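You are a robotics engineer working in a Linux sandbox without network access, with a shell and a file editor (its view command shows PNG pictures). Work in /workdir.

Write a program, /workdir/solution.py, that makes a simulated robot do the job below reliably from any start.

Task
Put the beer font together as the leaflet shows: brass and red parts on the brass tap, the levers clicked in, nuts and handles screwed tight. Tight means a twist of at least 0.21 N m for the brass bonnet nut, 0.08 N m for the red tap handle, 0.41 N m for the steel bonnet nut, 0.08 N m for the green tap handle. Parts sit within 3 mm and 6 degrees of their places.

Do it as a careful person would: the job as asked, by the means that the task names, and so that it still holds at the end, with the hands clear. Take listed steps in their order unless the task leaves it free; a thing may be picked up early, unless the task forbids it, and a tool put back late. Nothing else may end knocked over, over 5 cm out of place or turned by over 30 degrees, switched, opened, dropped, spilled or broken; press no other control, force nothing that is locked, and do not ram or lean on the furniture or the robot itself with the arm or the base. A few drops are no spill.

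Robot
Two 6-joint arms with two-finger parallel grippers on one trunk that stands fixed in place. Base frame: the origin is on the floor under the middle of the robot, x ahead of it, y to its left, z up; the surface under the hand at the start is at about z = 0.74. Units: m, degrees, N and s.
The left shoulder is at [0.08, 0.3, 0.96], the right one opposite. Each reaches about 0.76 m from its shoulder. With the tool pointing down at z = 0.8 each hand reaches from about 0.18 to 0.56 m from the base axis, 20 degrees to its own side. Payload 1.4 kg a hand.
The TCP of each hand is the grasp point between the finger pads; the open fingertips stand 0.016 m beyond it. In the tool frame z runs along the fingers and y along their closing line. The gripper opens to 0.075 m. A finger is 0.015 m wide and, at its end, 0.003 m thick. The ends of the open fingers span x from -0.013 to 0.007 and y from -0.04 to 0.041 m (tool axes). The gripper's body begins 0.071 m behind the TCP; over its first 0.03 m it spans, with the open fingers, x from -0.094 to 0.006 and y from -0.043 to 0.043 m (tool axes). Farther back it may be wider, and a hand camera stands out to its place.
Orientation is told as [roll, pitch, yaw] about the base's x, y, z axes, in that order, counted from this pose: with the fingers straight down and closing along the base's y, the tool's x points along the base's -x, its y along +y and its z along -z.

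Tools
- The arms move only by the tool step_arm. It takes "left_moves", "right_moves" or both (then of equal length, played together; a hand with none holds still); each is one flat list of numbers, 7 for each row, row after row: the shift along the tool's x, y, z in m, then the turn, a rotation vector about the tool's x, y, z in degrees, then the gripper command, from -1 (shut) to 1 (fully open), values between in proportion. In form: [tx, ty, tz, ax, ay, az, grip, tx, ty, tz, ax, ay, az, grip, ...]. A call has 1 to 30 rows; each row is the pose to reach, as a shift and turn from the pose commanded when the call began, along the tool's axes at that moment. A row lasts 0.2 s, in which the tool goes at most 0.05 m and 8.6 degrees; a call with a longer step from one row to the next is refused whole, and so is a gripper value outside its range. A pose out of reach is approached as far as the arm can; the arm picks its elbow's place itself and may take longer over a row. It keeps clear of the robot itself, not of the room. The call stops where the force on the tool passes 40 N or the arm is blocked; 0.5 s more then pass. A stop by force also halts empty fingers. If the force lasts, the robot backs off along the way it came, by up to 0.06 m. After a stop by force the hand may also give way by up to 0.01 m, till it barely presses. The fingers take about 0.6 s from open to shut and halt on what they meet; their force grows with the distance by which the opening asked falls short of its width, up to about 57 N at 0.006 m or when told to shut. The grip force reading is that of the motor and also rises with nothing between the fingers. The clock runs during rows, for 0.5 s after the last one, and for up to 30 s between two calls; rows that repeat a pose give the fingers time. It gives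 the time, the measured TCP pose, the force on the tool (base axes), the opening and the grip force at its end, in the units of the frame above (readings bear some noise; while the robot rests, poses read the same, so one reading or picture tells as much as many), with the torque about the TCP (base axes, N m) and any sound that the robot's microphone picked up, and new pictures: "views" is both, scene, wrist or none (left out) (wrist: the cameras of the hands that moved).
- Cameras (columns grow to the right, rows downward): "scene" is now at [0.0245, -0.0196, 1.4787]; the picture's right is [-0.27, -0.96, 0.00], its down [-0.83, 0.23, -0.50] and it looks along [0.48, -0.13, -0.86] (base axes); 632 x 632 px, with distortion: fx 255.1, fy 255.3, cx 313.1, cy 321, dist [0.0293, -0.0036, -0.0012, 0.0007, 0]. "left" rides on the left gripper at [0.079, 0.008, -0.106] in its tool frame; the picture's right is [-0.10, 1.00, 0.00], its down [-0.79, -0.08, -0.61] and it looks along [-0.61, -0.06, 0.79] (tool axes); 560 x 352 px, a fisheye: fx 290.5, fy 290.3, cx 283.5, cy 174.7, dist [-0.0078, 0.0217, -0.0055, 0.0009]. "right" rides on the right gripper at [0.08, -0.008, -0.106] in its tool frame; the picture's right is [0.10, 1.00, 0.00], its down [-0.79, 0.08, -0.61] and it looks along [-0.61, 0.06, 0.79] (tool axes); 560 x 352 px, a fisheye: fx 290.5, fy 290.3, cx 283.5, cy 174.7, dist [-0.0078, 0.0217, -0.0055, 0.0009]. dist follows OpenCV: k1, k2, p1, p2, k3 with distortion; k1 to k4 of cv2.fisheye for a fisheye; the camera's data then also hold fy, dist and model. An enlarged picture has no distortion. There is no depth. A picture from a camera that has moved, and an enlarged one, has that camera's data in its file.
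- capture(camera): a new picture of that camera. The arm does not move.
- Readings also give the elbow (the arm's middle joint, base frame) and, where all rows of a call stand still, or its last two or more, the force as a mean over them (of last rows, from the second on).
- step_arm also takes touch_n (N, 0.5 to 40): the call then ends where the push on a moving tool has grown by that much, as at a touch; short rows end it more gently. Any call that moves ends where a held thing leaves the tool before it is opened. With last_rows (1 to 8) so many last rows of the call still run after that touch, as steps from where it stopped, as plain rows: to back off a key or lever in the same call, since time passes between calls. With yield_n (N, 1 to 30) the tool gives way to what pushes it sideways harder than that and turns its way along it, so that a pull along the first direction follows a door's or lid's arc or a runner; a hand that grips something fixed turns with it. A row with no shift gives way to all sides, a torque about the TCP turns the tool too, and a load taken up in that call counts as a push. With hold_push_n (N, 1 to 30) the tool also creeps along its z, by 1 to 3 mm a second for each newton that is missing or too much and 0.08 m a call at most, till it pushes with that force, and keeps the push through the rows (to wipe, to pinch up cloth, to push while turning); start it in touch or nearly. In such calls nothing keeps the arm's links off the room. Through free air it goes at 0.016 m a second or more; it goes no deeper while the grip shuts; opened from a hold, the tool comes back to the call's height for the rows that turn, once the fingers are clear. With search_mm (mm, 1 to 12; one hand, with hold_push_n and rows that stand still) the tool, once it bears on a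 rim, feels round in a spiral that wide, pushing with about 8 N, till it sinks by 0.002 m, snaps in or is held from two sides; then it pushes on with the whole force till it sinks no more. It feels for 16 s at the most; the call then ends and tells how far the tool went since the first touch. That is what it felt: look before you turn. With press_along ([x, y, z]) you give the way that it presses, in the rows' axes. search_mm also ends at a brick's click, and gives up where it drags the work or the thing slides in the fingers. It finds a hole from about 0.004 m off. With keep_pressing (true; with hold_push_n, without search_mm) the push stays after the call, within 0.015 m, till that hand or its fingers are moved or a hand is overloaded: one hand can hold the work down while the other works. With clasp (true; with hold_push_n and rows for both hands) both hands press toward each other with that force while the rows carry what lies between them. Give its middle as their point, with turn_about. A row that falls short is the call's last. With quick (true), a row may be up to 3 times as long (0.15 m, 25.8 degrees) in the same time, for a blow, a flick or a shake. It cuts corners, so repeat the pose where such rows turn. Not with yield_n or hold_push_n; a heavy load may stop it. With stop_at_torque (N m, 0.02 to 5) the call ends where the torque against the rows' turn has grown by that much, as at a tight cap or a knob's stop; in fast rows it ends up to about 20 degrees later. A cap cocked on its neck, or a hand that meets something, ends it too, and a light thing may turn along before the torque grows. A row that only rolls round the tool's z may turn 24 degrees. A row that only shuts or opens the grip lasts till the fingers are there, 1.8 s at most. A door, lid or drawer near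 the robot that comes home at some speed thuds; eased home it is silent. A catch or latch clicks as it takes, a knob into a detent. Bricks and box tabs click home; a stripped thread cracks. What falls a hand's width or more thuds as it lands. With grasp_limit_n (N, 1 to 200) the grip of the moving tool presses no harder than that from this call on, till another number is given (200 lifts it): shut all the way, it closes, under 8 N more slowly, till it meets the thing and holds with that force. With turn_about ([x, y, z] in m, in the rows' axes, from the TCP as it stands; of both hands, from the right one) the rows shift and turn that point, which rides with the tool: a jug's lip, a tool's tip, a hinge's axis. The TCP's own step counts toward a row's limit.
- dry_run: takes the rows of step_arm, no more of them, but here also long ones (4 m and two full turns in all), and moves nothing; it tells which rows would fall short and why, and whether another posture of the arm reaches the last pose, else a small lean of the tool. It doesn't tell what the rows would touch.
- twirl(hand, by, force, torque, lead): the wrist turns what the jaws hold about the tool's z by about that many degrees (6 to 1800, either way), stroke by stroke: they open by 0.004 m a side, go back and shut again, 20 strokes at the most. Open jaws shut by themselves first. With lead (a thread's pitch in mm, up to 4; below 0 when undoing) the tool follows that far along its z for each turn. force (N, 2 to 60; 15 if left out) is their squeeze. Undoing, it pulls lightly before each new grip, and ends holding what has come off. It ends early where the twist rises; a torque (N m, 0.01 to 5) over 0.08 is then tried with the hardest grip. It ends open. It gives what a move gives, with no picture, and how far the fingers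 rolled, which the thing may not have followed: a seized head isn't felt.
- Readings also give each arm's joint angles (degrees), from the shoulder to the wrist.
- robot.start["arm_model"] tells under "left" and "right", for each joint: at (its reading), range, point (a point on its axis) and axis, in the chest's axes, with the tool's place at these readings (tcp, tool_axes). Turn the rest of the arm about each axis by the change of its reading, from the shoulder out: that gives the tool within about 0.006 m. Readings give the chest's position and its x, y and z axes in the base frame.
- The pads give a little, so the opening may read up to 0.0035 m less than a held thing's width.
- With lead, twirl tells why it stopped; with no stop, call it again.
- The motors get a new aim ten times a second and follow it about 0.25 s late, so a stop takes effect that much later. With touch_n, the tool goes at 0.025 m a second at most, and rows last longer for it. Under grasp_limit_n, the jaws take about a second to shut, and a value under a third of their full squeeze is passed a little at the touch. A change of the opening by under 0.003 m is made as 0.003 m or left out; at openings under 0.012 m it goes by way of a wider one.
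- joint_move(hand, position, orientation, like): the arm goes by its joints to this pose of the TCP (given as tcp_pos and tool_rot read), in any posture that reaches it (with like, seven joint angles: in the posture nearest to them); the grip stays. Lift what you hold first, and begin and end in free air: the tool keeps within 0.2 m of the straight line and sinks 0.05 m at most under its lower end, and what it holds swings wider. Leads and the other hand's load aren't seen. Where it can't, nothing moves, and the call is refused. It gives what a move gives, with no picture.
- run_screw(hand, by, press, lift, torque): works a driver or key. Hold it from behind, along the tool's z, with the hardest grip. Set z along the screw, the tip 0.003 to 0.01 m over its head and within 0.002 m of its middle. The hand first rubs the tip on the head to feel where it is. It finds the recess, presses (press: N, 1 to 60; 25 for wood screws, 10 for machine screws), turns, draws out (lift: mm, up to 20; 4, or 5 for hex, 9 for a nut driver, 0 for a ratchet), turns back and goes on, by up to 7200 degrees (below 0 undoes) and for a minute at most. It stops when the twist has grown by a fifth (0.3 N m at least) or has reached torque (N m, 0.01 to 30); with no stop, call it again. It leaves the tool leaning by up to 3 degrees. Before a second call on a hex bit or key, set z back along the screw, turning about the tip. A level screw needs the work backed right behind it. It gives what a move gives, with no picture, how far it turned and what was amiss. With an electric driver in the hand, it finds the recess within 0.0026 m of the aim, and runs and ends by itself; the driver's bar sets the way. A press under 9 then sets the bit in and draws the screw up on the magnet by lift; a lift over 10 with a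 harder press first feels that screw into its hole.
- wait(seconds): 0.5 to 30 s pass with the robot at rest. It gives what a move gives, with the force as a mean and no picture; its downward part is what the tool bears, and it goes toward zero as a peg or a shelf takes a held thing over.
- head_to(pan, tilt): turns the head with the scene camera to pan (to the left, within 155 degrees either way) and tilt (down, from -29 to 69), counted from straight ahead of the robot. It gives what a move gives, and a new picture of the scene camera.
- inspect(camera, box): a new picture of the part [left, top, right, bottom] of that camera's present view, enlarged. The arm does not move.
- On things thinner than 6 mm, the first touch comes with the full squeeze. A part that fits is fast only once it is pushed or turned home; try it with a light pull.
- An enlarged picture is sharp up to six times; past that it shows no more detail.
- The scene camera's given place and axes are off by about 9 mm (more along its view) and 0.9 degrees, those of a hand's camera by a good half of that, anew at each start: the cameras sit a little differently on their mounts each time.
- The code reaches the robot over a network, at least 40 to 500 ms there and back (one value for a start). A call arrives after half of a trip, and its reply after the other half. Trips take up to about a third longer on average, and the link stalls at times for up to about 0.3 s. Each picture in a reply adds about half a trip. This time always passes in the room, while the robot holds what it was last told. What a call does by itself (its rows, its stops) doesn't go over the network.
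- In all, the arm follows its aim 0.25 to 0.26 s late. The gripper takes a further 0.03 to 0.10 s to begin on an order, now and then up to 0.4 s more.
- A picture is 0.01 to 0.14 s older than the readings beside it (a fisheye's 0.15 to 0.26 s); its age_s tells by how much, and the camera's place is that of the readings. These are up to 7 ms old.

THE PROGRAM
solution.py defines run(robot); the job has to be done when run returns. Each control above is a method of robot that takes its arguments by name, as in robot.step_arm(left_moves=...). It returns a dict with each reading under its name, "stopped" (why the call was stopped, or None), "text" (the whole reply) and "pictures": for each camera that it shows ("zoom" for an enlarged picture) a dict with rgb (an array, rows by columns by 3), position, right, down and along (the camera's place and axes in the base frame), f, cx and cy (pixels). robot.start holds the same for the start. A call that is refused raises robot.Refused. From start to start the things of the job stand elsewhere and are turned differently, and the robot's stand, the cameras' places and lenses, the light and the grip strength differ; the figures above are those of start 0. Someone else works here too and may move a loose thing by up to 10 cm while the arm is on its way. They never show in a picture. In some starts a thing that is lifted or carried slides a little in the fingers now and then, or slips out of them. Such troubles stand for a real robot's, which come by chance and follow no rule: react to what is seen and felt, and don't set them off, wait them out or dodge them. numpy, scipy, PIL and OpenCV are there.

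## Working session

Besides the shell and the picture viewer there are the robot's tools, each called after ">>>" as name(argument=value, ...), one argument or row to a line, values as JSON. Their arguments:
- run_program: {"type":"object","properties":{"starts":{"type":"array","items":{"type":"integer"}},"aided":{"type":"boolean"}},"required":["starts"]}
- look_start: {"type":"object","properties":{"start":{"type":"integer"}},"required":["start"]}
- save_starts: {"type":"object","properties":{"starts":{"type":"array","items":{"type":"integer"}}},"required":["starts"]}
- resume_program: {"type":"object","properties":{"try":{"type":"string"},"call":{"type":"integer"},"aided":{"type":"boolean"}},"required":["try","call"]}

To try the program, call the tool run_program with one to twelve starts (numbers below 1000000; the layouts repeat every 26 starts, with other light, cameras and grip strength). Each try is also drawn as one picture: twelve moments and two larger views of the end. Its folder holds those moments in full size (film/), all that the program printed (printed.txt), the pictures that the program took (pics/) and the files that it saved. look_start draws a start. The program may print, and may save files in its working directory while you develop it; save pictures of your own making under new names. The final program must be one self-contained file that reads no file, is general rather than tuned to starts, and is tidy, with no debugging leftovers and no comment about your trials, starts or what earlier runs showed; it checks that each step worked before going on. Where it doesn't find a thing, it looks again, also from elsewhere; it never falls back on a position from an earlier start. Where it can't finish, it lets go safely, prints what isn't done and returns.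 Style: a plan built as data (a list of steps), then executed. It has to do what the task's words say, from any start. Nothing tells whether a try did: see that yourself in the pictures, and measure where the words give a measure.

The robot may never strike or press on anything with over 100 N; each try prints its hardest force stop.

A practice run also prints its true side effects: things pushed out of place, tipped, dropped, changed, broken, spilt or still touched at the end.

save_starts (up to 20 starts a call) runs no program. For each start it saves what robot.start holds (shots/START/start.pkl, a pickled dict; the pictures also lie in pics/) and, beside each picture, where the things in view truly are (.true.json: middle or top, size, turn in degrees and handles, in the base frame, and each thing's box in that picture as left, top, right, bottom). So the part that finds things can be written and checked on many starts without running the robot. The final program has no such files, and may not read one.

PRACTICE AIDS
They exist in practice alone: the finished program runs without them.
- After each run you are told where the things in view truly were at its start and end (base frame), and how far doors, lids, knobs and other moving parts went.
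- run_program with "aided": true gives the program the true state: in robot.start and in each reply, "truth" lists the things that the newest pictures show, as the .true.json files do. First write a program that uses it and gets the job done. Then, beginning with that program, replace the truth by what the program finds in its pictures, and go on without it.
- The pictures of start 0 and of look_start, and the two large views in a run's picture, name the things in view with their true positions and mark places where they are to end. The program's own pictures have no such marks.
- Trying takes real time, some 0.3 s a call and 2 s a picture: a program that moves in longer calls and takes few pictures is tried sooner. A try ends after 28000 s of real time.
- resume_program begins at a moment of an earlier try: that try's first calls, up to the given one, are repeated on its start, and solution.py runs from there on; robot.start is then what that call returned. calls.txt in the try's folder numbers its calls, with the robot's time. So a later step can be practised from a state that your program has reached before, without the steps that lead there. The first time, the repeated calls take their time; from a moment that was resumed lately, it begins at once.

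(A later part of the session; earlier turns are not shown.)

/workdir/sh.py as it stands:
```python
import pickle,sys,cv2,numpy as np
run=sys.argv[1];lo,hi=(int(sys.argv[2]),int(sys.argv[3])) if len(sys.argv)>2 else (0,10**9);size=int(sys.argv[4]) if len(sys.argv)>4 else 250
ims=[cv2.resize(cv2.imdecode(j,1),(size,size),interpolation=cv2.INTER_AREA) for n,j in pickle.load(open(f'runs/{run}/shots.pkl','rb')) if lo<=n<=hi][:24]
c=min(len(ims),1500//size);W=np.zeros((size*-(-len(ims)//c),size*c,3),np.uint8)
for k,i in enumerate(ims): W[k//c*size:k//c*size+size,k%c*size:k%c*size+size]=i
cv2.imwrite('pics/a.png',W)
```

```bash
cd /workdir && cat src/f_scene.py
```

```text
# ---------------------------------------------------------------------------------------------- the scene

SKINS = {kind: skin(shape) for kind, shape in SHAPES.items()}
MIDDLES = {kind: UP * points[:, 2].max() / 2 for kind, points in SKINS.items()}


def stances(kind):
    """The ways in which a part may rest on the bench or lean on something, with its middle over the origin."""
    tilts = {'lever': (94, 72, 116), 'handle': (87, 72, 104), 'badge': (-90,)}.get(kind, (0,))
    axes = (about(2, np.radians(np.arange(0, 360, 12) if tilts[0] else [0]))[:, None] @ about(1, np.radians(tilts))).reshape(-1, 3, 3)
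    frames = pose(-axes @ MIDDLES[kind], axes)
    return shifted(frames, UP * (TABLE - apply(frames, SKINS[kind])[..., 2:].min(1)))


def standing(yaws, lean=0):
    return pose(UP * TABLE, about(2, np.radians(yaws)) @ about(1, lean))


@dataclass(eq=False)
class Part:
    """One of the twelve parts. Its frame is None while its place isn't known or it is in a hand."""
    kind: str
    tap: str
    frame: np.ndarray = None
    fitted: bool = False

    @property
    def colour(self):
        if self.kind in ('badge', 'handle'):
            return {'brass': 'red', 'steel': 'green'}[self.tap]
        return 'white' if self.kind == 'ring' else self.tap

    @property
    def shape(self):
        return SHAPES[self.kind]

    @property
    def middle(self):
        return apply(self.frame, MIDDLES[self.kind])

    def __str__(self):
        return f"{self.tap} tap's ring" if self.kind == 'ring' else f'{self.colour} {self.kind}'


def rested(kind, frame, eye, supports):
    """A pose that looks the same from the eye but rests on the bench or on the supports, or None."""
    marks = np.array([0 * UP, 2 * MIDDLES[kind]])
    places = apply(frame, marks)
    rays = unit(eye - places)
    lifts = np.arange(-36, 45) * MM
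    if abs(frame[2, 2]) > 0.9:
        frames, cost = shifted(frame, lifts[:, None] * rays[0]), 0
    else:
        low, high = (places[k] + lift.reshape(-1, 1) * rays[k] for k, lift in enumerate(np.meshgrid(lifts[::2], lifts[::2])))
        axis = unit(high - low)
        axes = rotation(np.cross(frame[:3, 2], axis)) @ frame[:3, :3]
        frames = pose((low + high) / 2 - axis * MIDDLES[kind][2], axes)
        cost = 0.3 * abs(np.linalg.norm(high - low, axis=-1) - marks[1, 2])
    points = np.c_[SKINS[kind], np.zeros(len(SKINS[kind]))]
    free = least_distance(frames, points, supports + [block(pose(UP * TABLE), (0, -900, -50), (900, 900, 0))]) > -1.2 * MM
    if not free.any():
        return None
    return frames[np.argmin(np.where(free, apply(frames, MIDDLES[kind])[:, 2] + cost, np.inf))]


def distinct(found, apart, point=np.zeros(3)):
    """Scored poses, the best first, without those that lie close to a better one."""
    kept = []
    for item in sorted(found, key=lambda item: -item[1]):
        if all(np.linalg.norm(apply(item[0], point) - apply(other[0], point)) > apart for other in kept):
            kept.append(item)
    return kept


def solids_of(things):
    return [piece.solid(frame) for shape, frame in things for piece in shape]


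class Scene:
    """Where the font, the leaflet, the holders and the parts are."""

    def __init__(self):
        self.parts = {(kind, tap): Part(kind, tap) for kind in SHAPES for tap in NECKS}
        self.font = self.leaflet = self.bench = None
        self.holders, self.refuted = [], []

    def mount(self, part):
        """The top of the neck or of the socket that takes a part."""
        neck = self.font @ NECKS[part.tap]
        return neck @ SOCKET_FROM_NECK if part.kind == 'badge' else neck

    def stack(self, part):
        """The shape of that neck or socket with the other parts that are on it by now."""
        if part.kind == 'badge':
            return SOCKET
        others = [other for other in self.parts.values() if other.fitted and other.tap == part.tap and other.kind not in ('badge', part.kind)]
        return NECK + [piece for other in others for piece in raised(other.shape, (other.frame - self.mount(part))[2, 3] / MM)]

    def area(self):
        """The stretch of bench round the font on which the parts lie."""
        return block(self.font, (FRONT - 10, -560, -50), (WALL, 560, 50))

    def fixtures(self):
        """The shapes and poses of all that stands tall."""
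        found = [(TOWER, self.font), (LEAFLET, self.leaflet)]
        for neck in NECKS.values():
            found += [(TAP + NECK, self.font @ neck), (SOCKET, self.font @ neck @ SOCKET_FROM_NECK)]
        return found

    def supports(self):
        """The shapes and poses of the low things that a part may lie on."""
        return [(PLATE, self.font)] + [(HOLDERS[kind], frame) for kind, frame in self.holders]

    def placed(self, without=()):
        """The shapes and poses of the parts."""
        return [(part.shape, part.frame) for part in self.parts.values() if part.frame is not None and part not in without]

    def things(self, without=()):
        return self.fixtures() + self.supports() + self.placed(without)

    def solids(self, without=()):
        """All that an arm has to keep clear of, with the robot's trunk and what lies beyond the mapped bench."""
        level = pose([*self.font[:2, 3], TABLE], self.font[:3, :3])
        tops = [((FRONT, -900, -80), (400, 900, 0)), ((-900, 360, -80), (400, 900, 0)), ((-900, -900, -80), (400, -480, 0))]
        return solids_of(self.things(without)) + [block(level, *corners, kind=Top) for corners in tops] + [
            block(pose(), (-200, -440, 700), (160, 440, 875)), block(self.font, (WALL, -900, 0), (400, 900, 900)),
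            block(self.font, (-400, 600, 0), (200, 900, 100)), block(self.font, (-400, -900, 0), (200, -590, 170))]

    def solids_round(self, part):
        """The same without the neck or socket that takes a part, and without what is on it."""
        mount = self.mount(part)[:3, 3]
        return [solid for solid in self.solids([part]) if np.linalg.norm((solid.frame[:3, 3] - mount)[:2]) > 4 * MM or solid.frame[2, 3] < mount[2] - 20 * MM]

    def wood(self, side):
        """For each place on the bench map, the share of bare wood in a square round it."""
        bare = looks_like_wood(self.bench.rgb) * self.bench.seen * (self.area().distance(self.bench.points) < 0)
        return cv2.blur(bare.astype(np.float32), (int(side / self.bench.step),) * 2, borderType=cv2.BORDER_CONSTANT)

    def free_spots(self, kind, count):
        """Some poses in which a part could be laid down on bare wood."""
        random, size = np.random.default_rng(len(self.refuted)), 2 * MIDDLES[kind][2]
        places = self.bench.points[self.wood(size + 30 * MM) > 0.9]
        if not len(places):
            return []
        flat = [stance for stance in stances(kind) if np.isclose(stance[2, 2], stances(kind)[0][2, 2])]
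        frames = shifted(random.choice(flat, 600), random.choice(places, 600) * [1, 1, 0])
        points = np.c_[SKINS[kind][::4], np.zeros(len(SKINS[kind][::4]))]
        room = least_distance(shifted(frames, UP * 5 * MM), points, self.solids())
        return frames[room > 15 * MM][:count]

    def map_bench(self, head, step=0.8 * MM):
        tiles = [head.look(apply(self.font, [x, y, 0]), 0.16) for x in (-0.11, 0.1) for y in np.linspace(-0.48, 0.48, 5)]
        self.bench = BenchMap(tiles, apply(self.font, [-0.025, 0, 0]), (0.235, 0.58), step)

    def find_font(self, head):
        """Find the font by its base plate and then by its necks, and the leaflet behind it."""
        whole = head.look()
        bench = BenchMap([whole], (0.55, 0), (0.3, 0.45), 2 * MM)
        fits = []
        for guess in search(bench, PLATE, standing([-6, -3, 0, 3, 6]), 'black', 4 * MM, 2)[0]:
            close = head.look(apply(guess, [0.01, 0, 0]), 0.19)
            fits.append(fit([close], PLATE, guess, freedom((4, 4, 0), (0, 0, 2)), blurs=(4 * MM, 2 * MM, 1 * MM), spacing=4 * MM, cover=[(TOWER, guess)]))
        plate, score = max(fits, key=lambda item: item[1], default=(None, 0))
        if score < 0.3:
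            raise Trouble('the font is not in sight')
        necks = [Lathe(NECK[0].corners / MM, neck, NECK[0].smooth) for neck in NECKS.values()]
        self.font, _ = fit([head.look(apply(plate, [0.04, 0, 0.236]), 0.13)], necks, plate, freedom((5, 5, 2), (0, 0, 0.3)), blurs=(3 * MM, 1.2 * MM, 0.5 * MM))
        places = np.array(list(itertools.product(np.arange(0.03, 0.16, 0.008), np.arange(-0.5, 0.5, 0.008), [0])))
        guesses = shifted(standing([-6, -3, 0, 3, 6], LEAFLET_LEAN)[:, None], plate[:3, 3] * [1, 1, 0] + places).reshape(-1, 4, 4)
        scores = Match([whole], LEAFLET, guesses[len(guesses) // 2], 20 * MM).score(guesses, 6 * MM)
        self.leaflet, _ = fit([whole], LEAFLET, guesses[scores.argmax()], freedom((5, 5, 0), (0, 2, 2)), blurs=(5 * MM, 2 * MM), spacing=12 * MM)

    def trust(self, bench, colour, known=()):
        """Weights that take from a bench map what the things found so far account for."""
        out = np.ones(bench.rgb.shape, np.float32)
        for shape, frame in self.supports():
            for piece in shape:
                hull = outline(bench, apply(frame, skin([piece])))
                cv2.fillConvexPoly(out, hull, (*[0.6 if piece is PLATE[1] else 1] * 2, colour not in ('steel', 'white')))
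            for pixel in bench.project(apply(frame, visible_edges(shape, frame, bench.position, 2 * MM)[0])):
                cv2.circle(out, np.round(pixel).astype(int), 3, (0.25, 0.25, colour not in ('steel', 'white')), -1)
        for shape, frame in self.fixtures() + list(known):
            for piece in shape:
                hull = outline(bench, apply(frame, skin([piece])))
                cv2.polylines(cv2.fillConvexPoly(out, hull, 0), [hull], True, 0, 4)
        return out * (bench.seen * (self.area().distance(bench.points) < 0))[..., None]

    def find_holders(self):
        self.holders = []
        for kind, shape in HOLDERS.items():
            trust = self.trust(self.bench, 'white', self.supports())
            guesses, _ = search(self.bench, shape, standing(range(-60, 61, 6)), 'white', 3 * MM, 4, trust)
            fits = [fit([self.bench], shape, guess, freedom((2, 2, 0), (0, 0, 3)), blurs=(2 * MM, 0.8 * MM), spacing=3 * MM) for guess in guesses]
            self.holders += [(kind, frame) for frame, score in distinct(fits, 0.05)[:2] if score > 0.3]

    def on_holders(self, part):
        """Scored poses of a ring or a badge where it came: on a holder."""
        found = []
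        for frame in (frame @ ON_HOLDER[kind] for kind, frame in self.holders if kind == part.kind):
            if part.kind == 'badge':
                frame, score = fit([self.bench], part.shape, frame, freedom((1, 1, 0), (0, 1, 2)), blurs=(1.5 * MM, 0.6 * MM))
                shares = {colour: painted(self.bench, apply(frame, skin(part.shape[:1])), colour) for colour in ('red', 'green')}
                if shares[part.colour] == max(0.08, *shares.values()):
                    found.append((frame, 0.6 + score))
            elif (frame[1, 3] > self.font[1, 3]) == (part.tap == 'brass'):
                found.append((frame, 1.0))
        return found

    def lying_loose(self, part, bench):
        """Scored poses at which a bench map shows something like the part."""
        shape, middle = part.shape, MIDDLES[part.kind]
        trust = self.trust(bench, part.colour, self.placed([part]) + [(holder[1:], frame) for holder, frame in self.supports()[1:]])
        blur = np.clip(middle[2] / 12, 1 * MM, 2.4 * MM)
        found = []
        for guess, rough in zip(*search(bench, shape, stances(part.kind), part.colour, blur, 5, trust)):
            lying = guess[2, 2] < 0.5
            level = along(guess[:3, 3], guess[:3, 2] * [1, 1, 0])[:3, :3] if lying else np.eye(3)
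            ways = freedom((0, 2, 3), (4, 6, 0), level) if lying else freedom((2, 2, 0))
            frame, score = fit([bench], shape, guess, ways, middle, (blur, 0.6 * MM))
            frame = rested(part.kind, frame, bench.position, solids_of(self.supports()))
            if frame is not None and painted(bench, apply(frame, skin(shape[:1])), part.colour) > 0.22:
                found.append((frame, 0.6 * rough + 0.4 * score))
        return found

    def choose(self, part, found, least):
        """Take the best of some scored poses at which no hand has yet looked for the part in vain."""
        for frame, score in distinct(found, 0.015, MIDDLES[part.kind]):
            misses = [np.linalg.norm(apply(frame, MIDDLES[part.kind]) - place) < 0.012 for other, place in self.refuted if other is part]
            if score * 0.6 ** sum(misses) > least:
                part.frame = frame
                return True
        return False

    def survey(self, head):
        """Find the holders and all parts that aren't on the font yet."""
        loose = [self.parts[kind, tap] for kind in ('badge', 'ring', 'handle', 'nut', 'collar', 'lever') for tap in NECKS]
        loose = [part for part in loose if not part.fitted]
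        for part in loose:
            part.frame = None
        self.map_bench(head)
        self.find_holders()
        for part in loose:
            if not self.choose(part, self.on_holders(part), 0.7):
                self.choose(part, self.lying_loose(part, self.bench), 0.3)
```

```bash
cd /workdir && cat runs/030_start0/notes.txt | cut -c1-200 | head -150
```

```text
[91] STEP 1 fit the red badge clock 115.5 cpu 0
[91]   way red badge right tap m 1.15 w 61 at [436.6 177.  797.5] take head 4 lean 63 side -0 leave head 1 lean 60 side 0
[95]     settle miss [-0.1 -0.4 -1.2] lead [-0.   0.6 -0.7  0.1  0.4 -0.1]
[97]     fit spot_on_bench 0.57 d [-1.   1.5 -1.1] r [-0.   0.2  0.4] 0.2s
[99]     settle miss [ 0.4 -0.1 -0.5] lead [-0.   0.1  0.2 -0.7 -0.1 -0.4]
[100]     squeeze 30 gap 60.7 F [0.5 1.2 0.9] head 4 lean 63 side -0
[104]   spotter head -70 lean 90 side 0
[107]     fit look_at_hold 0.50 d [-2.4  0.3  1.6] r [-0.1  6.2  0. ] 0.2s
[107]     fit register 0.44 d [-1.4  0.1 -3.7] r [0. 0. 0.] 0.0s
[107]     fit register 0.56 d [ 0.5 -0.3 -1.3] r [0. 0. 0.] 0.1s
[107]     fit observe 0.45 d [ 2.3  0.2 -0.1] r [ 0.4 -1.5  0.5] 0.3s
[107]   seen [-6.5 -0.9 22.4] tilt [5.1 0.1] err [3.7 0.1 3.6] F [-0.2  1.1  0. ] gap 60.7 true [0.558, -0.029, 1.056] yaw -90.0 tilt 3
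[108]     settle miss [-0.9  0.  -0. ] lead [-0.1 -0.1  0.  -0.6  0.1 -0.2]
[112]     settle miss [ 0.5 -0.7  1. ] lead [ 0.1 -0.  -0.3  0.2  0.1  0.1]
[115]     fit look_at_hold 0.51 d [2.3 0.2 0.2] r [-0.2  0.5 -0.1] 0.2s
[115]     fit register 0.57 d [0.  0.1 0.1] r [0. 0. 0.] 0.1s
[115]     fit register 0.56 d [ 0.3 -0.5 -1.4] r [0. 0. 0.] 0.1s
[115]     fit observe 0.45 d [-1.3  0.  -0.4] r [-0.3 -0.5  0.4] 0.3s
[115]   seen [ 1.2 -0.8  4.2] tilt [-0.1  0.4] err [ 2.4 -0.   3.1] F [-0.7  0.4 -1.7] gap 60.7 true [0.562, -0.029, 1.039] yaw -90.0 tilt 2
[119]     settle miss [-0.3 -0.2  0.8] lead [-0.  -0.1 -0.1 -0.  -0.1 -0.2]
[122]     fit look_at_hold 0.56 d [ 0.6 -0.3 -0. ] r [ 0.6  0.4 -0.3] 0.2s
[122]     fit register 0.48 d [-0.2  0.2 -0.8] r [0. 0. 0.] 0.1s
[122]     fit register 0.54 d [ 0.6 -0.3 -1.3] r [0. 0. 0.] 0.1s
[122]     fit observe 0.48 d [-0.4 -0.1 -0.1] r [-0.2 -0.2  0.3] 0.3s
[122]   seen [-0.4 -0.2  5.3] tilt [ 0.2 -0.4] err [ 2.2 -0.2  3.8] F [-0.6  0.4 -0.6] gap 60.7 true [0.561, -0.029, 1.039] yaw -91.0 tilt 2
[126]     fit look_at_hold 0.49 d [ 1.1 -0.5  0.1] r [ 0.5  0.9 -0.2] 0.2s
[126]     fit register 0.55 d [-0.1  0.9 -0.2] r [0. 0. 0.] 0.0s
[126]     fit register 0.57 d [ 0.4 -0.4 -1.3] r [0. 0. 0.] 0.1s
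[126]     fit observe 0.45 d [-0.5 -0.  -0.1] r [-0.3 -0.6 -0.7] 0.2s
[126]   seen [-1.1 -1.1 -6. ] tilt [ 0.5 -0.3] err [ 1.8 -1.1  3.8] F [ 1.6  0.8 -0.1] gap 60.7 true [0.56, -0.029, 1.028] yaw -91.0 tilt 2
[130]     fit look_at_hold 0.43 d [-1.7  0.3 -0.3] r [-0.3  3.7  0.1] 0.2s
[130]     fit register 0.25 d [-0.  -0.1 -0.4] r [0. 0. 0.] 0.0s
[130]     fit register 0.57 d [ 0.3 -0.3 -1.1] r [0. 0. 0.] 0.1s
[130]     fit observe 0.31 d [3.2 0.2 0.2] r [ 0.8 -0.  -0.2] 0.3s
[130]   seen [ -2.7  -0.4 -16.4] tilt [ 3.5 -0.6] err [ 5.  -0.8  4.4] F [0.5 1.3 0.6] gap 60.7 true [0.561, -0.029, 1.017] yaw -90.0 tilt 3
[134]     fit register 0.63 d [-0.5  1.7 -4.3] r [0. 0. 0.] 0.1s
[135]     fit register 0.59 d [ 0.4 -0.4 -1.2] r [0. 0. 0.] 0.1s
[135]     fit height_on_tap 0.48 d [ 0.8 -0.2 -0.4] r [ 1.  -2.5  0. ] 0.3s
[135]   on tap -16.9 (-16.5) score 0.48 true [0.56, -0.028, 1.017] yaw -90.0 tilt 4
[135] STEP 2 fit the green badge clock 167.9 cpu 5
[135]   way green badge right tap m 1.20 w 61 at [ 521.9 -442.4  797.5] take head 0 lean 50 side -0 leave head 1 lean 50 side 0
[137]     settle miss [-0.1 -0.4  1.6] lead [-0.   0.2  0.2 -0.6 -0.2 -0.2]
[139]     fit spot_on_bench 0.50 d [-3.1  1.2 -1.5] r [ 0.  -2.7 -2.1] 0.3s
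[141]     settle miss [0.2 0.4 0. ] lead [ 0.  -0.4  0.4 -0.5  0.3  0.4]
[143]     fit spot_on_bench 0.49 d [ 0.2 -0.1  0.1] r [-0.  -0.7  0.2] 0.3s
[145]     settle miss [-0.2  0.5  0.1] lead [ 0.1  0.1  0.  -0.3 -0.1  0.2]
[146]     squeeze 30 gap 60.7 F [-0.3  0.5  0.9] head -2 lean 53 side 0
[150]   spotter head -70 lean 77 side -0
[153]     fit look_at_hold 0.50 d [ 5.8 -0.2 -0.5] r [-2.   9.   0.4] 0.2s
[153]     fit register 0.52 d [-1.9 -1.3 -3.4] r [0. 0. 0.] 0.0s
[153]     fit register 0.56 d [ 0.9  0.1 -1.4] r [0. 0. 0.] 0.1s
[153]     fit observe 0.40 d [ 0.9 -0.2 -0.2] r [-0.6 -3.2  0.1] 0.3s
[153]   seen [-0.9 -1.8 21. ] tilt [6.4 2.8] err [2.8 1.  3.2] F [0.1 0.4 0. ] gap 60.7 true [0.564, -0.152, 1.055] yaw -90.0 tilt 5
[157]     settle miss [-0.2 -0.3  0.1] lead [ 0.1  0.1 -0.2 -0.2  0.2 -0.1]
[161]     settle miss [1.1 0.1 0.5] lead [ 0.  -0.1 -0.1 -0.1  0.   0. ]
[164]     fit look_at_hold 0.60 d [ 3.8 -0.2 -0.2] r [-0.   3.8  0. ] 0.2s
[164]     fit register 0.48 d [-0.2  1.2 -0.3] r [0. 0. 0.] 0.1s
[164]     fit register 0.54 d [ 1.2  0.2 -1.6] r [0. 0. 0.] 0.1s
[164]     fit observe 0.44 d [0.2 0.  0.1] r [-0.1 -2.4  1.5] 0.3s
[164]   seen [ 1.9 -1.2  4.6] tilt [1.1 0.2] err [ 3.1 -0.1  3.6] F [-0.7 -0.3 -1.3] gap 60.7 true [0.562, -0.153, 1.039] yaw -91.0 tilt 3
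[168]     settle miss [ 0.4 -0.3  0.6] lead [ 0.1  0.3 -0.4  0.2  0.5  0.3]
[171]     fit look_at_hold 0.57 d [ 2.1 -0.3 -0. ] r [ 0.3  1.7 -0.3] 0.2s
[171]     fit register 0.53 d [-0.2  0.9 -0.6] r [0. 0. 0.] 0.1s
[171]     fit register 0.55 d [ 0.7  0.  -1.6] r [0. 0. 0.] 0.1s
[171]     fit observe 0.48 d [ 0.4 -0.1  0.5] r [-0.6 -4.1 -1.3] 0.2s
[171]   seen [ 1.8 -1.3  5.2] tilt [-2.6  0.2] err [ 3.8 -1.1  4.7] F [-0.4  0.5  0. ] gap 60.7 true [0.561, -0.153, 1.039] yaw -93.0 tilt 4
[174]     settle miss [-0.1  0.1  0. ] lead [-0.   0.3 -0.3  0.3 -0.3 -0.3]
[177]     fit look_at_hold 0.51 d [ 0.7 -0.2  0.5] r [ 0.1  0.4 -0.1] 0.2s
[177]     fit register 0.46 d [ 0.3 -1.9  0.6] r [0. 0. 0.] 0.1s
[177]     fit register 0.56 d [ 0.6 -0.  -1.7] r [0. 0. 0.] 0.1s
[177]     fit observe 0.48 d [-0.6  0.   0.2] r [ 0.3 -0.3 -0.4] 0.3s
[177]   seen [-0.5  2.1  3.5] tilt [ 0.1 -0.5] err [2.9 0.8 4.3] F [-1.1  0.8 -0.9] gap 60.7 true [0.56, -0.15, 1.037] yaw -91.0 tilt 2
[181]     settle miss [-1.5  0.  -1.8] lead [-0.   0.2 -0.7  0.   0.1  0.1]
[184]     fit look_at_hold 0.52 d [-0.6 -0.1  0.1] r [-0.   0.4 -0. ] 0.2s
[184]     fit register 0.44 d [0.3 0.7 0.8] r [0. 0. 0.] 0.0s
[184]     fit register 0.48 d [ 0.6 -0.  -1.6] r [0. 0. 0.] 0.1s
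[184]     fit observe 0.48 d [ 1.4  0.  -0.3] r [-0.5 -0.3 -0.1] 0.2s
[184]   seen [-1.4 -0.8  1. ] tilt [0.1 0.6] err [4.1 0.1 3.2] F [ 0.   0.9 -1.1] gap 60.7 true [0.56, -0.153, 1.035] yaw -90.0 tilt 1
[188]     fit look_at_hold 0.48 d [ 0.9  0.1 -0.3] r [ 0.2 -3.3 -0.3] 0.2s
[188]     fit register 0.55 d [-0.1 -0.8 -0.6] r [0. 0. 0.] 0.1s
[188]     fit register 0.48 d [ 0.9  0.1 -1.7] r [0. 0. 0.] 0.1s
[188]     fit observe 0.47 d [-2.6 -0.   0.4] r [0.6 0.8 1. ] 0.2s
[188]   seen [ 2.  -0.2 -2.4] tilt [-2.5 -0.5] err [1.7 1.  4.1] F [ 0.4  0.6 -0.2] gap 60.7 true [0.561, -0.152, 1.031] yaw -90.0 tilt 2
[192]     fit look_at_hold 0.53 d [ 2.9  0.3 -0.7] r [-0.4 -2.7  0.4] 0.2s
[192]     fit register 0.38 d [-0.2  1.2 -0.3] r [0. 0. 0.] 0.1s
[192]     fit register 0.48 d [ 0.8  0.  -1.8] r [0. 0. 0.] 0.1s
[192]     fit observe 0.45 d [-5.1  0.1  0.6] r [-0.2  1.8 -0.7] 0.2s
[192]   seen [ 2.6  0.1 -3. ] tilt [-3.2 -0.2] err [-3.3 -0.2  5.1] F [-1.8 -0.9 -1.1] gap 60.7 true [0.561, -0.152, 1.03] yaw -91.0 tilt 2
[196]     fit look_at_hold 0.49 d [-1.7 -0.2 -0. ] r [-0.3 -1.8  0.7] 0.2s
[196]     fit register 0.42 d [-0.1 -1.9 -0.8] r [0. 0. 0.] 0.0s
[196]     fit register 0.49 d [-0.1 -0.3 -1.8] r [0. 0. 0.] 0.1s
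[196]     fit observe 0.51 d [-0.9  0.1  0. ] r [ 0.1  1.8 -1.6] 0.2s
[196]   seen [  1.6   0.9 -13.2] tilt [-0.8  0.2] err [-4.   1.8  5.8] F [-1.  -0.1 -0.3] gap 60.7 true [0.562, -0.152, 1.02] yaw -91.0 tilt 1
[201]     fit look_at_hold 0.50 d [-1.4  0.   0.1] r [0.2 2.2 0.4] 0.2s
[201]     fit register 0.31 d [-0.1  0.7 -0.4] r [0. 0. 0.] 0.0s
[201]     fit register 0.48 d [ 0.  -0.3 -2.1] r [0. 0. 0.] 0.1s
[201]     fit observe 0.41 d [ 2.6  0.1 -0.5] r [-0.3 -0.4 -0.6] 0.2s
[201]   seen [  0.7   0.2 -16.1] tilt [ 1.5 -0.2] err [-1.3  1.2  5.7] F [-1.1  0.3 -0.6] gap 60.7 true [0.563, -0.153, 1.017] yaw -90.0 tilt 2
[205]     fit register 0.50 d [-1.6  1.4 -4.3] r [0. 0. 0.] 0.1s
[206]     fit register 0.52 d [-0.  -0.3 -2.1] r [0. 0. 0.] 0.1s
[206]     fit height_on_tap 0.49 d [ 0.2 -0.4 -0.6] r [-0.1  3.4  0. ] 0.3s
[206]   on tap -17.1 (-16.5) score 0.49 true [0.564, -0.152, 1.017] yaw -90.0 tilt 3
[206] STEP 3 fit the brass lever clock 240.3 cpu 13
[206]   way brass lever left REGRASP m 0.80 w 14 at [544.1  69.1 745.6] take head -63 lean 37 side 0 leave head 12 lean 38 side 0
[209]     settle miss [-1.4 -0.1  0.9] lead [-0.   0.3 -0.5  0.1  0.2  0.2]
[211]     fit spot_on_bench 0.47 d [-2.  -0.2 -0.2] r [ 0.2  0.1 -0.3] 0.1s
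[211]     fit spot_on_bench 0.16 d [ 0.8 -1.2  0.5] r [ 2.6  1.3 -2.6] 0.1s
[211]     fit spot_on_bench 0.16 d [-2.8  2.9 -1.3] r [ 1.4  0.7 -8. ] 0.1s
[212]     settle miss [ 0.3 -0.5  0.2] lead [ 0.   0.3 -0.4  0.3  0.5  0.2]
[213]     squeeze 45 gap 13.2 F [0.  0.8 0.6] head -63 lean 37 side 0
[216]     settle miss [0.4 0.4 0.5] lead [ 0.   0.1 -0.1 -0.6  0.1  0.3]
[219]   way brass lever left tap m 1.16 w 8 at [429.8 313.2 746.4] take head 12 lean 4 side 0 leave head -70 lean 90 side 0
[221]     settle miss [-0.3 -0.   1.8] lead [-0.1  0.4 -0.2 -0.  -0.3 -0.4]
[223]     fit spot_on_bench 0.73 d [2.  0.9 0.2] r [-0.1  0.6 -3.3] 0.1s
[223]     fit spot_on_bench 0.37 d [1.2 0.7 0.1] r [-0.   0.  -4.8] 0.1s
[223]     fit spot_on_bench 0.43 d [1.4 0.8 0.1] r [-0.5  2.4 -4.4] 0.1s
[226]     settle miss [ 0.4  0.2 -0.7] lead [ 0.1 -0.2  0.1 -0.1  0.2 -0.3]
[227]     squeeze 45 gap 7.7 F [-0.2  0.  -0.1] head 8 lean 5 side 0
[231]   spotter head 20 lean 77 side 0
[234]     fit look_at_hold 0.52 d [ 2.  -2.9  0.5] r [ 1.4  0.2 -0.4] 0.1s
[234]     fit register 0.45 d [ 0.5 -0.5 -2.8] r [0. 0. 0.] 0.1s
[234]     fit register 0.48 d [ 0.6  1.  -6.1] r [0. 0. 0.] 0.1s
[234]     fit observe 0.56 d [ 0.1  0.1 -0.1] r [-0.8 -0.5  0. ] 0.1s
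[234]   seen [ 0.1 -1.7 18.1] tilt [ 0.4 -0.8] err [-0.4  0.6  2.7] F [ 0.3 -0.5  0.2] gap 7.4 true [0.478, -0.03, 1.021] yaw 94.0 tilt 1
[237]     settle miss [ 0.  -0.1 -0.3] lead [-0.  -0.1 -0.3  0.1 -0.1  0.4]
[241]     settle miss [ 0.2  0.8 -0.2] lead [-0.1  0.3 -0.2 -0.6 -0.4  0.1]
[244]     fit look_at_hold 0.54 d [-0.1  0.9  0.2] r [-2.4 -0.6 -0.1] 0.1s
[244]     fit register 0.43 d [1.7 0.7 0.6] r [0. 0. 0.] 0.1s
[244]     fit register 0.49 d [ 0.5  1.1 -5.9] r [0. 0. 0.] 0.1s
[244]     fit observe 0.54 d [ 0.1 -0.5 -0.2] r [ 2.4  0.9 -0. ] 0.1s
[244]   seen [-0.9 -1.2  2.9] tilt [ 0.5 -0. ] err [-2.  -0.6  1.9] F [-0.7  0.1 -0.5] gap 7.4 true [0.477, -0.029, 1.006] yaw 95.0 tilt 0
[248]     settle miss [ 0.3 -0.2  0.2] lead [ 0.  -0.3  0.2 -0.2  0.2 -0.1]
[251]     fit look_at_hold 0.52 d [-0.2  0.6  0.2] r [-1.2 -0.4 -0.4] 0.1s
[251]     fit register 0.39 d [-0.3 -0.   0.2] r [0. 0. 0.] 0.1s
[251]     fit register 0.49 d [ 0.5  1.1 -5.6] r [0. 0. 0.] 0.1s
[251]     fit observe 0.52 d [-0.1  0.4 -0.5] r [1.2 0.2 0. ] 0.1s
[251]   seen [ 0.7 -0.   3.2] tilt [-0.3  0. ] err [-1.7 -0.2  1.2] F [-0.4 -0.3 -0.8] gap 7.4 true [0.478, -0.028, 1.006] yaw 94.0 tilt 1
[255]     fit look_at_hold 0.48 d [-0.2  0.5  0.6] r [-2.9 -1.  -0.1] 0.1s
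[255]     fit register 0.42 d [-1.2 -1.  -1.4] r [0. 0. 0.] 0.0s
[255]     fit register 0.47 d [ 0.5  1.1 -5.6] r [0. 0. 0.] 0.1s
[255]     fit observe 0.56 d [-0.6  1.8 -0.7] r [ 3.1  1.1 -0. ] 0.1s
[255]   seen [ 0.   1.5 -1.9] tilt [ 0.2 -0.4] err [-1.   2.5  1.9] F [ 0.2 -0.5  0.5] gap 7.4 true [0.478, -0.026, 1.001] yaw 95.0 tilt 0
[259]     fit look_at_hold 0.38 d [-0.2  0.9  1.1] r [-2.1 -0.4 -0.1] 0.1s
[259]     fit register 0.39 d [1.7 1.4 2.1] r [0. 0. 0.] 0.0s
[259]     fit register 0.49 d [ 0.5  1.  -5.7] r [0. 0. 0.] 0.1s
[259]     fit observe 0.51 d [ 0.2 -0.5 -0.1] r [ 2.1  0.6 -0. ] 0.1s
[259]   seen [-0.2  0.5 -5.6] tilt [-0.2 -0.3] err [-2.6  0.6 -0.3] F [ 2.5 -4.8 -2.3] gap 7.4 true [0.477, -0.027, 0.997] yaw 95.0 tilt 1
[262]   !! step_arm heard: snap
[265]     fit look_at_hold 0.27 d [-0.2  0.6  2.6] r [ 7.3  1.6 -0.3] 0.1s
[265]     fit register 0.44 d [-1.  -0.7 -0.8] r [0. 0. 0.] 0.1s
```

```bash
cd /workdir && sed -n 1,258p src/a_core.py | grep -n "^def \|^class \|    def " | tr '\n' ';' | cut -c1-2500; echo; sed -n 60,128p src/b_calib.py
```

```text
27:class Trouble(Exception):;33:def unit(v):;38:def wrap(angle):;42:def rotation(vector):;46:def rotation_vector(matrix):;50:def about(axis, angle):;62:def pose(position=(0, 0, 0), axes=np.eye(3)):;69:def small_pose(six):;73:def inverse(frame):;78:def apply(frame, points):;86:def shifted(frame, shift):;90:def turned(frame, centre, matrix):;94:def along(position, axis):;101:def tool_axes(heading, lean):;106:def line(start, end, step=0.02, turn=6 * DEG):;114:class Arm:;119:    def __init__(self, start, side):;138:    def chain(self, q):;151:    def forward(self, q):;154:    def levers(self, q):;162:    def jacobian(self, q):;168:    def solve(self, tool):;185:    def slack(self, q):;192:class View:;195: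    def __init__(self, picture):;207:    def position(self):;211:    def size(self):;214:    def shift(self, shift):;219:    def project(self, points, frame=None):;234:    def rays(self, pixels):;242:    def on_level(self, pixels, height):;245:    def inside(self, pixels, margin=0):;249:def at_height(origin, rays, height):;253:def sample(image, pixels):;

                                  mine[row - half:row + half + 1, column - half:column + half + 1], cv2.TM_CCOEFF_NORMED)
        _, best, _, (i, j) = cv2.minMaxLoc(score)
        if best > 0.55 and 0 < i < 2 * radius and 0 < j < 2 * radius:
            seen.append(pixels[row, column])
            places.append([column - radius + i + summit(score[j, i - 1:i + 2]), row - radius + j + summit(score[j - 1:j + 2, i])])
    return np.reshape(seen, (-1, 2)), bench.place(np.reshape(places, (-1, 2)))


def summit(three):
    """Where the parabola through three evenly spaced values peaks, counted from the middle one."""
    before, middle, after = np.moveaxis(three, -1, 0)
    return np.clip(0.5 * (before - after) / np.minimum(before + after - 2 * middle, -1e-9), -0.5, 0.5)


def sight_bench(bench, view):
    """Matches between a hand camera's picture and the bench map that agree on one camera pose, or None."""
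    change, slack = np.zeros(6), np.array([0.02] * 3 + [0.08] * 3)
    for radius, scales in ((36, (12, 4)), (9, (1.5,)), (4, (0.7,))):
        seen, places = match_grain(bench, view, radius, view.frame @ small_pose(change))
        if len(seen) < 15:
            return None
        for scale in scales:
            fit = least_squares(lambda x: np.r_[(view.project(places, view.frame @ small_pose(x)) - seen).ravel(), x / slack],
                                change, loss='cauchy', f_scale=scale, x_scale=slack)
            change = fit.x
    good = np.flatnonzero(np.linalg.norm(fit.fun[:-6].reshape(-1, 2), axis=1) < 1.0)
    if len(good) < max(30, 0.5 * len(seen)):
        return None
    good = good[np.linspace(0, len(good) - 1, min(len(good), 70)).astype(int)]
    return seen[good], unit(places[good] - bench.position) @ bench.head[:3, :3]


class Calibration:
    """What is wrong in the readings: the joints' zeros, their give under the hand's weight, and the seats of the cameras."""

    def __init__(self, arms):
        self.arms = arms
        self.head, self.flex = np.zeros(6), FLEX
        self.zeros = {side: np.zeros(6) for side in arms}
        self.seats = {side: np.zeros(6) for side in arms}
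        self.sights = []

    def error(self, side, q):
        """By how much the joints stand off their readings."""
        return self.zeros[side] + self.flex * self.arms[side].levers(q)

    def correction(self, side, q):
        """The pose that takes what rides on the hand from where it is read to where it is."""
        arm = self.arms[side]
        return arm.forward(q + self.error(side, q)) @ inverse(arm.forward(q))

    def fit(self, head_told):
        """Adjust all to the sights so far; returns the root mean square miss in pixels."""
        sides = list(self.arms)
        slack = np.concatenate([HEAD_SLACK, FLEX_SLACK] + [np.r_[[JOINT_SLACK] * 6, CAMERA_SLACK]] * 2 + [GEAR_PLAY] * len(self.sights))
        fixed = [(self.arms[side].levers(q), inverse(self.arms[side].forward(q)) @ view.told) for side, q, view, _, _ in self.sights]

        def misses(x):
            self.head, flex, *rest = (x * slack).reshape(-1, 6)
            self.flex, self.zeros, self.seats = FLEX + flex, dict(zip(sides, rest[0:4:2])), dict(zip(sides, rest[1:4:2]))
            head, seats, out = head_told @ small_pose(self.head), {side: small_pose(self.seats[side]) for side in sides}, []
            for (side, q, view, seen, rays), (levers, mount), play in zip(self.sights, fixed, rest[4:]):
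                frame = self.arms[side].forward(q + self.zeros[side] + self.flex * levers + play) @ mount @ seats[side]
                out.append((view.project(at_height(head[:3, 3], rays @ head[:3, :3].T, TABLE), frame) - seen).ravel() / 0.6)
            return np.concatenate(out + [x])

        start = np.concatenate([self.head, self.flex - FLEX] + [np.r_[self.zeros[s], self.seats[s]] for s in sides] + [np.zeros(6 * len(self.sights))])
        left = misses(least_squares(misses, start / slack, loss='soft_l1', f_scale=2, ftol=1e-4).x)
        return 0.6 * np.sqrt(np.mean(left[:-len(slack)] ** 2))
```

```bash
cd /workdir && python3 sh.py 030_start0 160 200 330 && ls runs/030_start0 && sed -n 150,200p runs/030_start0/notes.txt | cut -c1-200
```

```text
calls.txt
film
film.png
log.pkl
notes.txt
pics
printed.txt
shots.pkl
solution.py
state2.pkl
state3.pkl
[265]     fit register 0.44 d [-1.  -0.7 -0.8] r [0. 0. 0.] 0.1s
[265]     fit register 0.56 d [ 0.6  0.8 -5.7] r [0. 0. 0.] 0.1s
[265]     fit observe 0.48 d [-0.3  0.6  0.4] r [0.8 0.5 0. ] 0.1s
[265]   seen [ -0.7   4.7 -13.2] tilt [ 2.5 -8.2] err [-1.9  2.   0.8] F [-1.7  1.8 -1.6] gap 7.4 true [0.478, -0.028, 0.985] yaw 95.0 tilt 0
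[270]     fit look_at_hold 0.21 d [-0.5  0.5  2.2] r [6.5 3.4 0. ] 0.1s
[270]     fit register 0.44 d [0.1 1.3 1.6] r [0. 0. 0.] 0.1s
[270]     fit register 0.51 d [ 0.6  0.8 -5.7] r [0. 0. 0.] 0.1s
[270]     fit observe 0.37 d [ 0.1 -0.6  1.7] r [1.4 0.7 0. ] 0.1s
[270]   seen [ -1.2   3.8 -10.5] tilt [ 3.  -7.2] err [-1.9  0.1  0.9] F [ 3.4 -3.8  0.1] gap 7.4 true [0.478, -0.028, 0.985] yaw 95.0 tilt 0
[271]   !! step_arm left hand out of reach, approached as far as the arm can: row 4 (row 4: joint 4 at its end (1 is at the shoulder); short by 0.004 m and 3.0 degrees)
[272] fit the brass lever: the arm did not get there: out of reach
[272] Not done: fit the brass lever; fit the brass tap's ring; fit the brass nut; screw the brass nut; fit the brass collar; fit the red handle; screw the red handle; fit the steel lever; fit the stee
[272] END clock 333.1 cpu 20
```

View /workdir/pics/a.png

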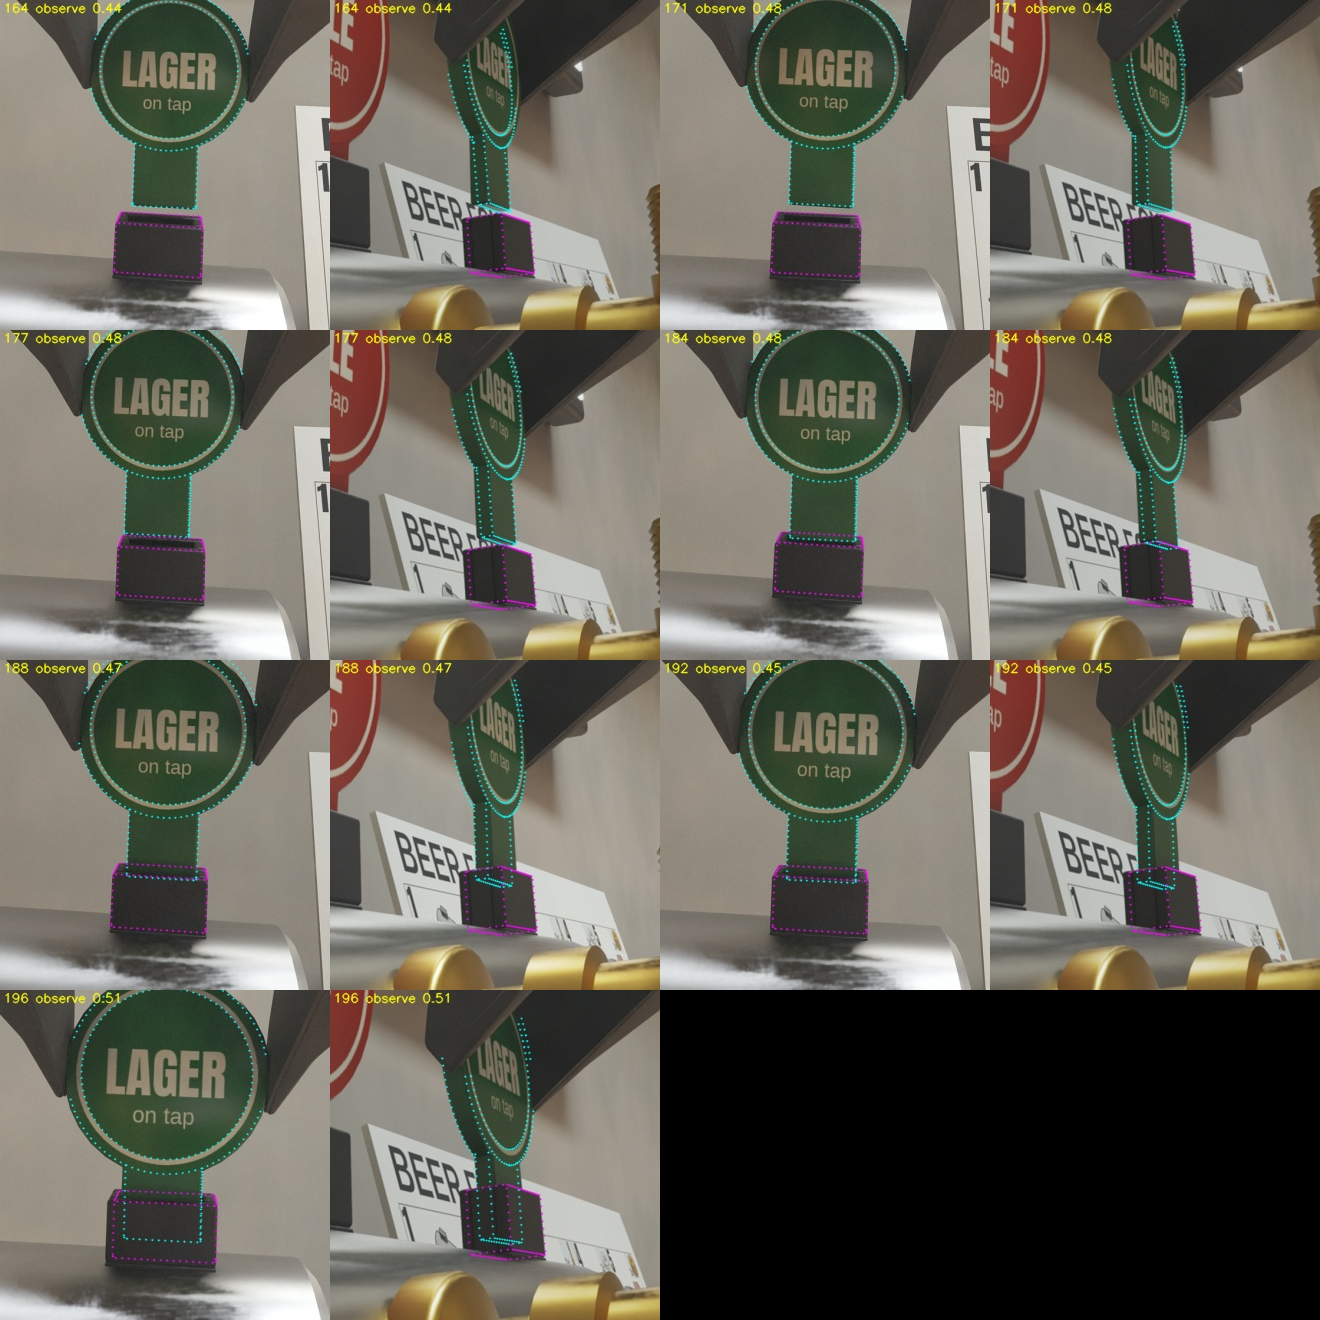

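```bash
cd /workdir && ls runs/030_start0/pics | head -30 | tr '\n' ' '; cat runs/030_start0/pics/$(ls runs/030_start0/pics | grep json | sed -n 3p); sed -n 192,252p src/a_core.py
```

```text
109_zoom.json 109_zoom.png 116_zoom.json 116_zoom.png 127_zoom.json 127_zoom.png 128_zoom.json 128_zoom.png 136_zoom.json 136_zoom.png 137_zoom.json 137_zoom.png 143_zoom.json 143_zoom.png 144_zoom.json 144_zoom.png 148_zoom.json 148_zoom.png 149_zoom.json 149_zoom.png 152_zoom.json 152_zoom.png 153_zoom.json 153_zoom.png 158_zoom.json 158_zoom.png 159_zoom.json 159_zoom.png 164_zoom.json 164_zoom.png {"position": [0.4322, -0.0433, 1.0506], "right": [-0.0574, 0.9938, -0.0951], "down": [-0.0921, 0.0897, 0.9917], "along": [0.9941, 0.0657, 0.0864], "f": 531.1, "cx": 277.2, "cy": 401.2, "age_s": 0.237}class View:
    """A picture with its lens and its camera's pose (x right, y down, z along the view)."""

    def __init__(self, picture):
        self.rgb = np.ascontiguousarray(picture['rgb'])
        self.told = pose(picture['position'], Rotation.from_matrix(
            np.array([picture['right'], picture['down'], picture['along']]).T).as_matrix())
        self.frame = self.told
        self.focal = np.array([picture['f'], picture.get('fy', picture['f'])], float)
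        self.centre = np.array([picture['cx'], picture['cy']], float)
        self.model = picture.get('model')
        self.dist = np.array(picture.get('dist', ()), float)
        self.fields, self.screens = {}, []

    @property
    def position(self):
        return self.frame[:3, 3]

    @property
    def size(self):
        return np.array(self.rgb.shape[1::-1])

    def shift(self, shift):
        """Move the camera, and with it the things that block its view."""
        self.frame = shifted(self.frame, shift)
        self.screens = [np.c_[faces[:, :3], faces[:, 3] - faces[:, :3] @ shift] for faces in self.screens]

    def project(self, points, frame=None):
        frame = self.frame if frame is None else frame
        local = (points - frame[:3, 3]) @ frame[:3, :3]
        flat = local[..., :2] / np.maximum(local[..., 2:], 1e-4)
        r2 = (flat ** 2).sum(-1, keepdims=True)
        if self.model == 'fisheye':
            angle = np.arctan(np.sqrt(r2 + 1e-12))
            flat = flat * angle * np.polyval(np.r_[self.dist[::-1], 1], angle ** 2) / np.sqrt(r2 + 1e-12)
        elif self.model:
            k1, k2, p1, p2, k3 = self.dist
            x, y, r2 = flat[..., :1], flat[..., 1:], np.minimum(r2, 4)
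            flat = flat * np.polyval([k3, k2, k1, 1], r2) + np.concatenate(
                [2 * p1 * x * y + p2 * (r2 + 2 * x * x), 2 * p2 * x * y + p1 * (r2 + 2 * y * y)], -1)
        return flat * self.focal + self.centre

    def rays(self, pixels):
        pixels = np.asarray(pixels, float)
        flat = (pixels - self.centre) / self.focal
        if self.model:
            undistort = cv2.fisheye.undistortPoints if self.model == 'fisheye' else cv2.undistortPoints
            flat = undistort(flat.reshape(-1, 1, 2), np.eye(3), self.dist).reshape(pixels.shape)
        return unit(np.concatenate([flat, np.ones_like(flat[..., :1])], -1) @ self.frame[:3, :3].T)

    def on_level(self, pixels, height):
        return at_height(self.position, self.rays(pixels), height)

    def inside(self, pixels, margin=0):
        return ((pixels >= margin) & (pixels <= self.size - 1 - margin)).all(-1)


def at_height(origin, rays, height):
    return origin + rays * (height - origin[2]) / rays[..., 2:]
```

```bash
cd /workdir && grep -n "inspect" runs/030_start0/calls.txt | sed -n 14,22p | cut -c1-150; ls runs/030_start0/pics | grep png | tr '\n' ' '
```

```text
79:79 112.2 s inspect
80:80 112.6 s inspect
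81:81 113.1 s inspect
82:82 113.9 s inspect
83:83 114.0 s inspect
84:84 114.2 s inspect
85:85 114.4 s inspect
86:86 114.6 s inspect
87:87 114.8 s inspect
109_zoom.png 116_zoom.png 127_zoom.png 128_zoom.png 136_zoom.png 137_zoom.png 143_zoom.png 144_zoom.png 148_zoom.png 149_zoom.png 152_zoom.png 153_zoom.png 158_zoom.png 159_zoom.png 164_zoom.png 168_zoom.png 178_zoom.png 179_zoom.png 190_zoom.png 191_zoom.png 198_zoom.png 199_zoom.png 204_zoom.png 205_zoom.png 211_zoom.png 212_zoom.png 216_zoom.png 217_zoom.png 220_zoom.png 221_zoom.png 224_zoom.png 225_zoom.png 230_zoom.png 231_zoom.png 235_zoom.png 236_zoom.png 242_zoom.png 256_zoom.png 267_zoom.png 268_zoom.png 277_zoom.png 278_zoom.png 284_zoom.png 285_zoom.png 289_zoom.png 290_zoom.png 293_zoom.png 294_zoom.png 299_zoom.png 300_zoom.png 305_zoom.png 306_zoom.png 
```

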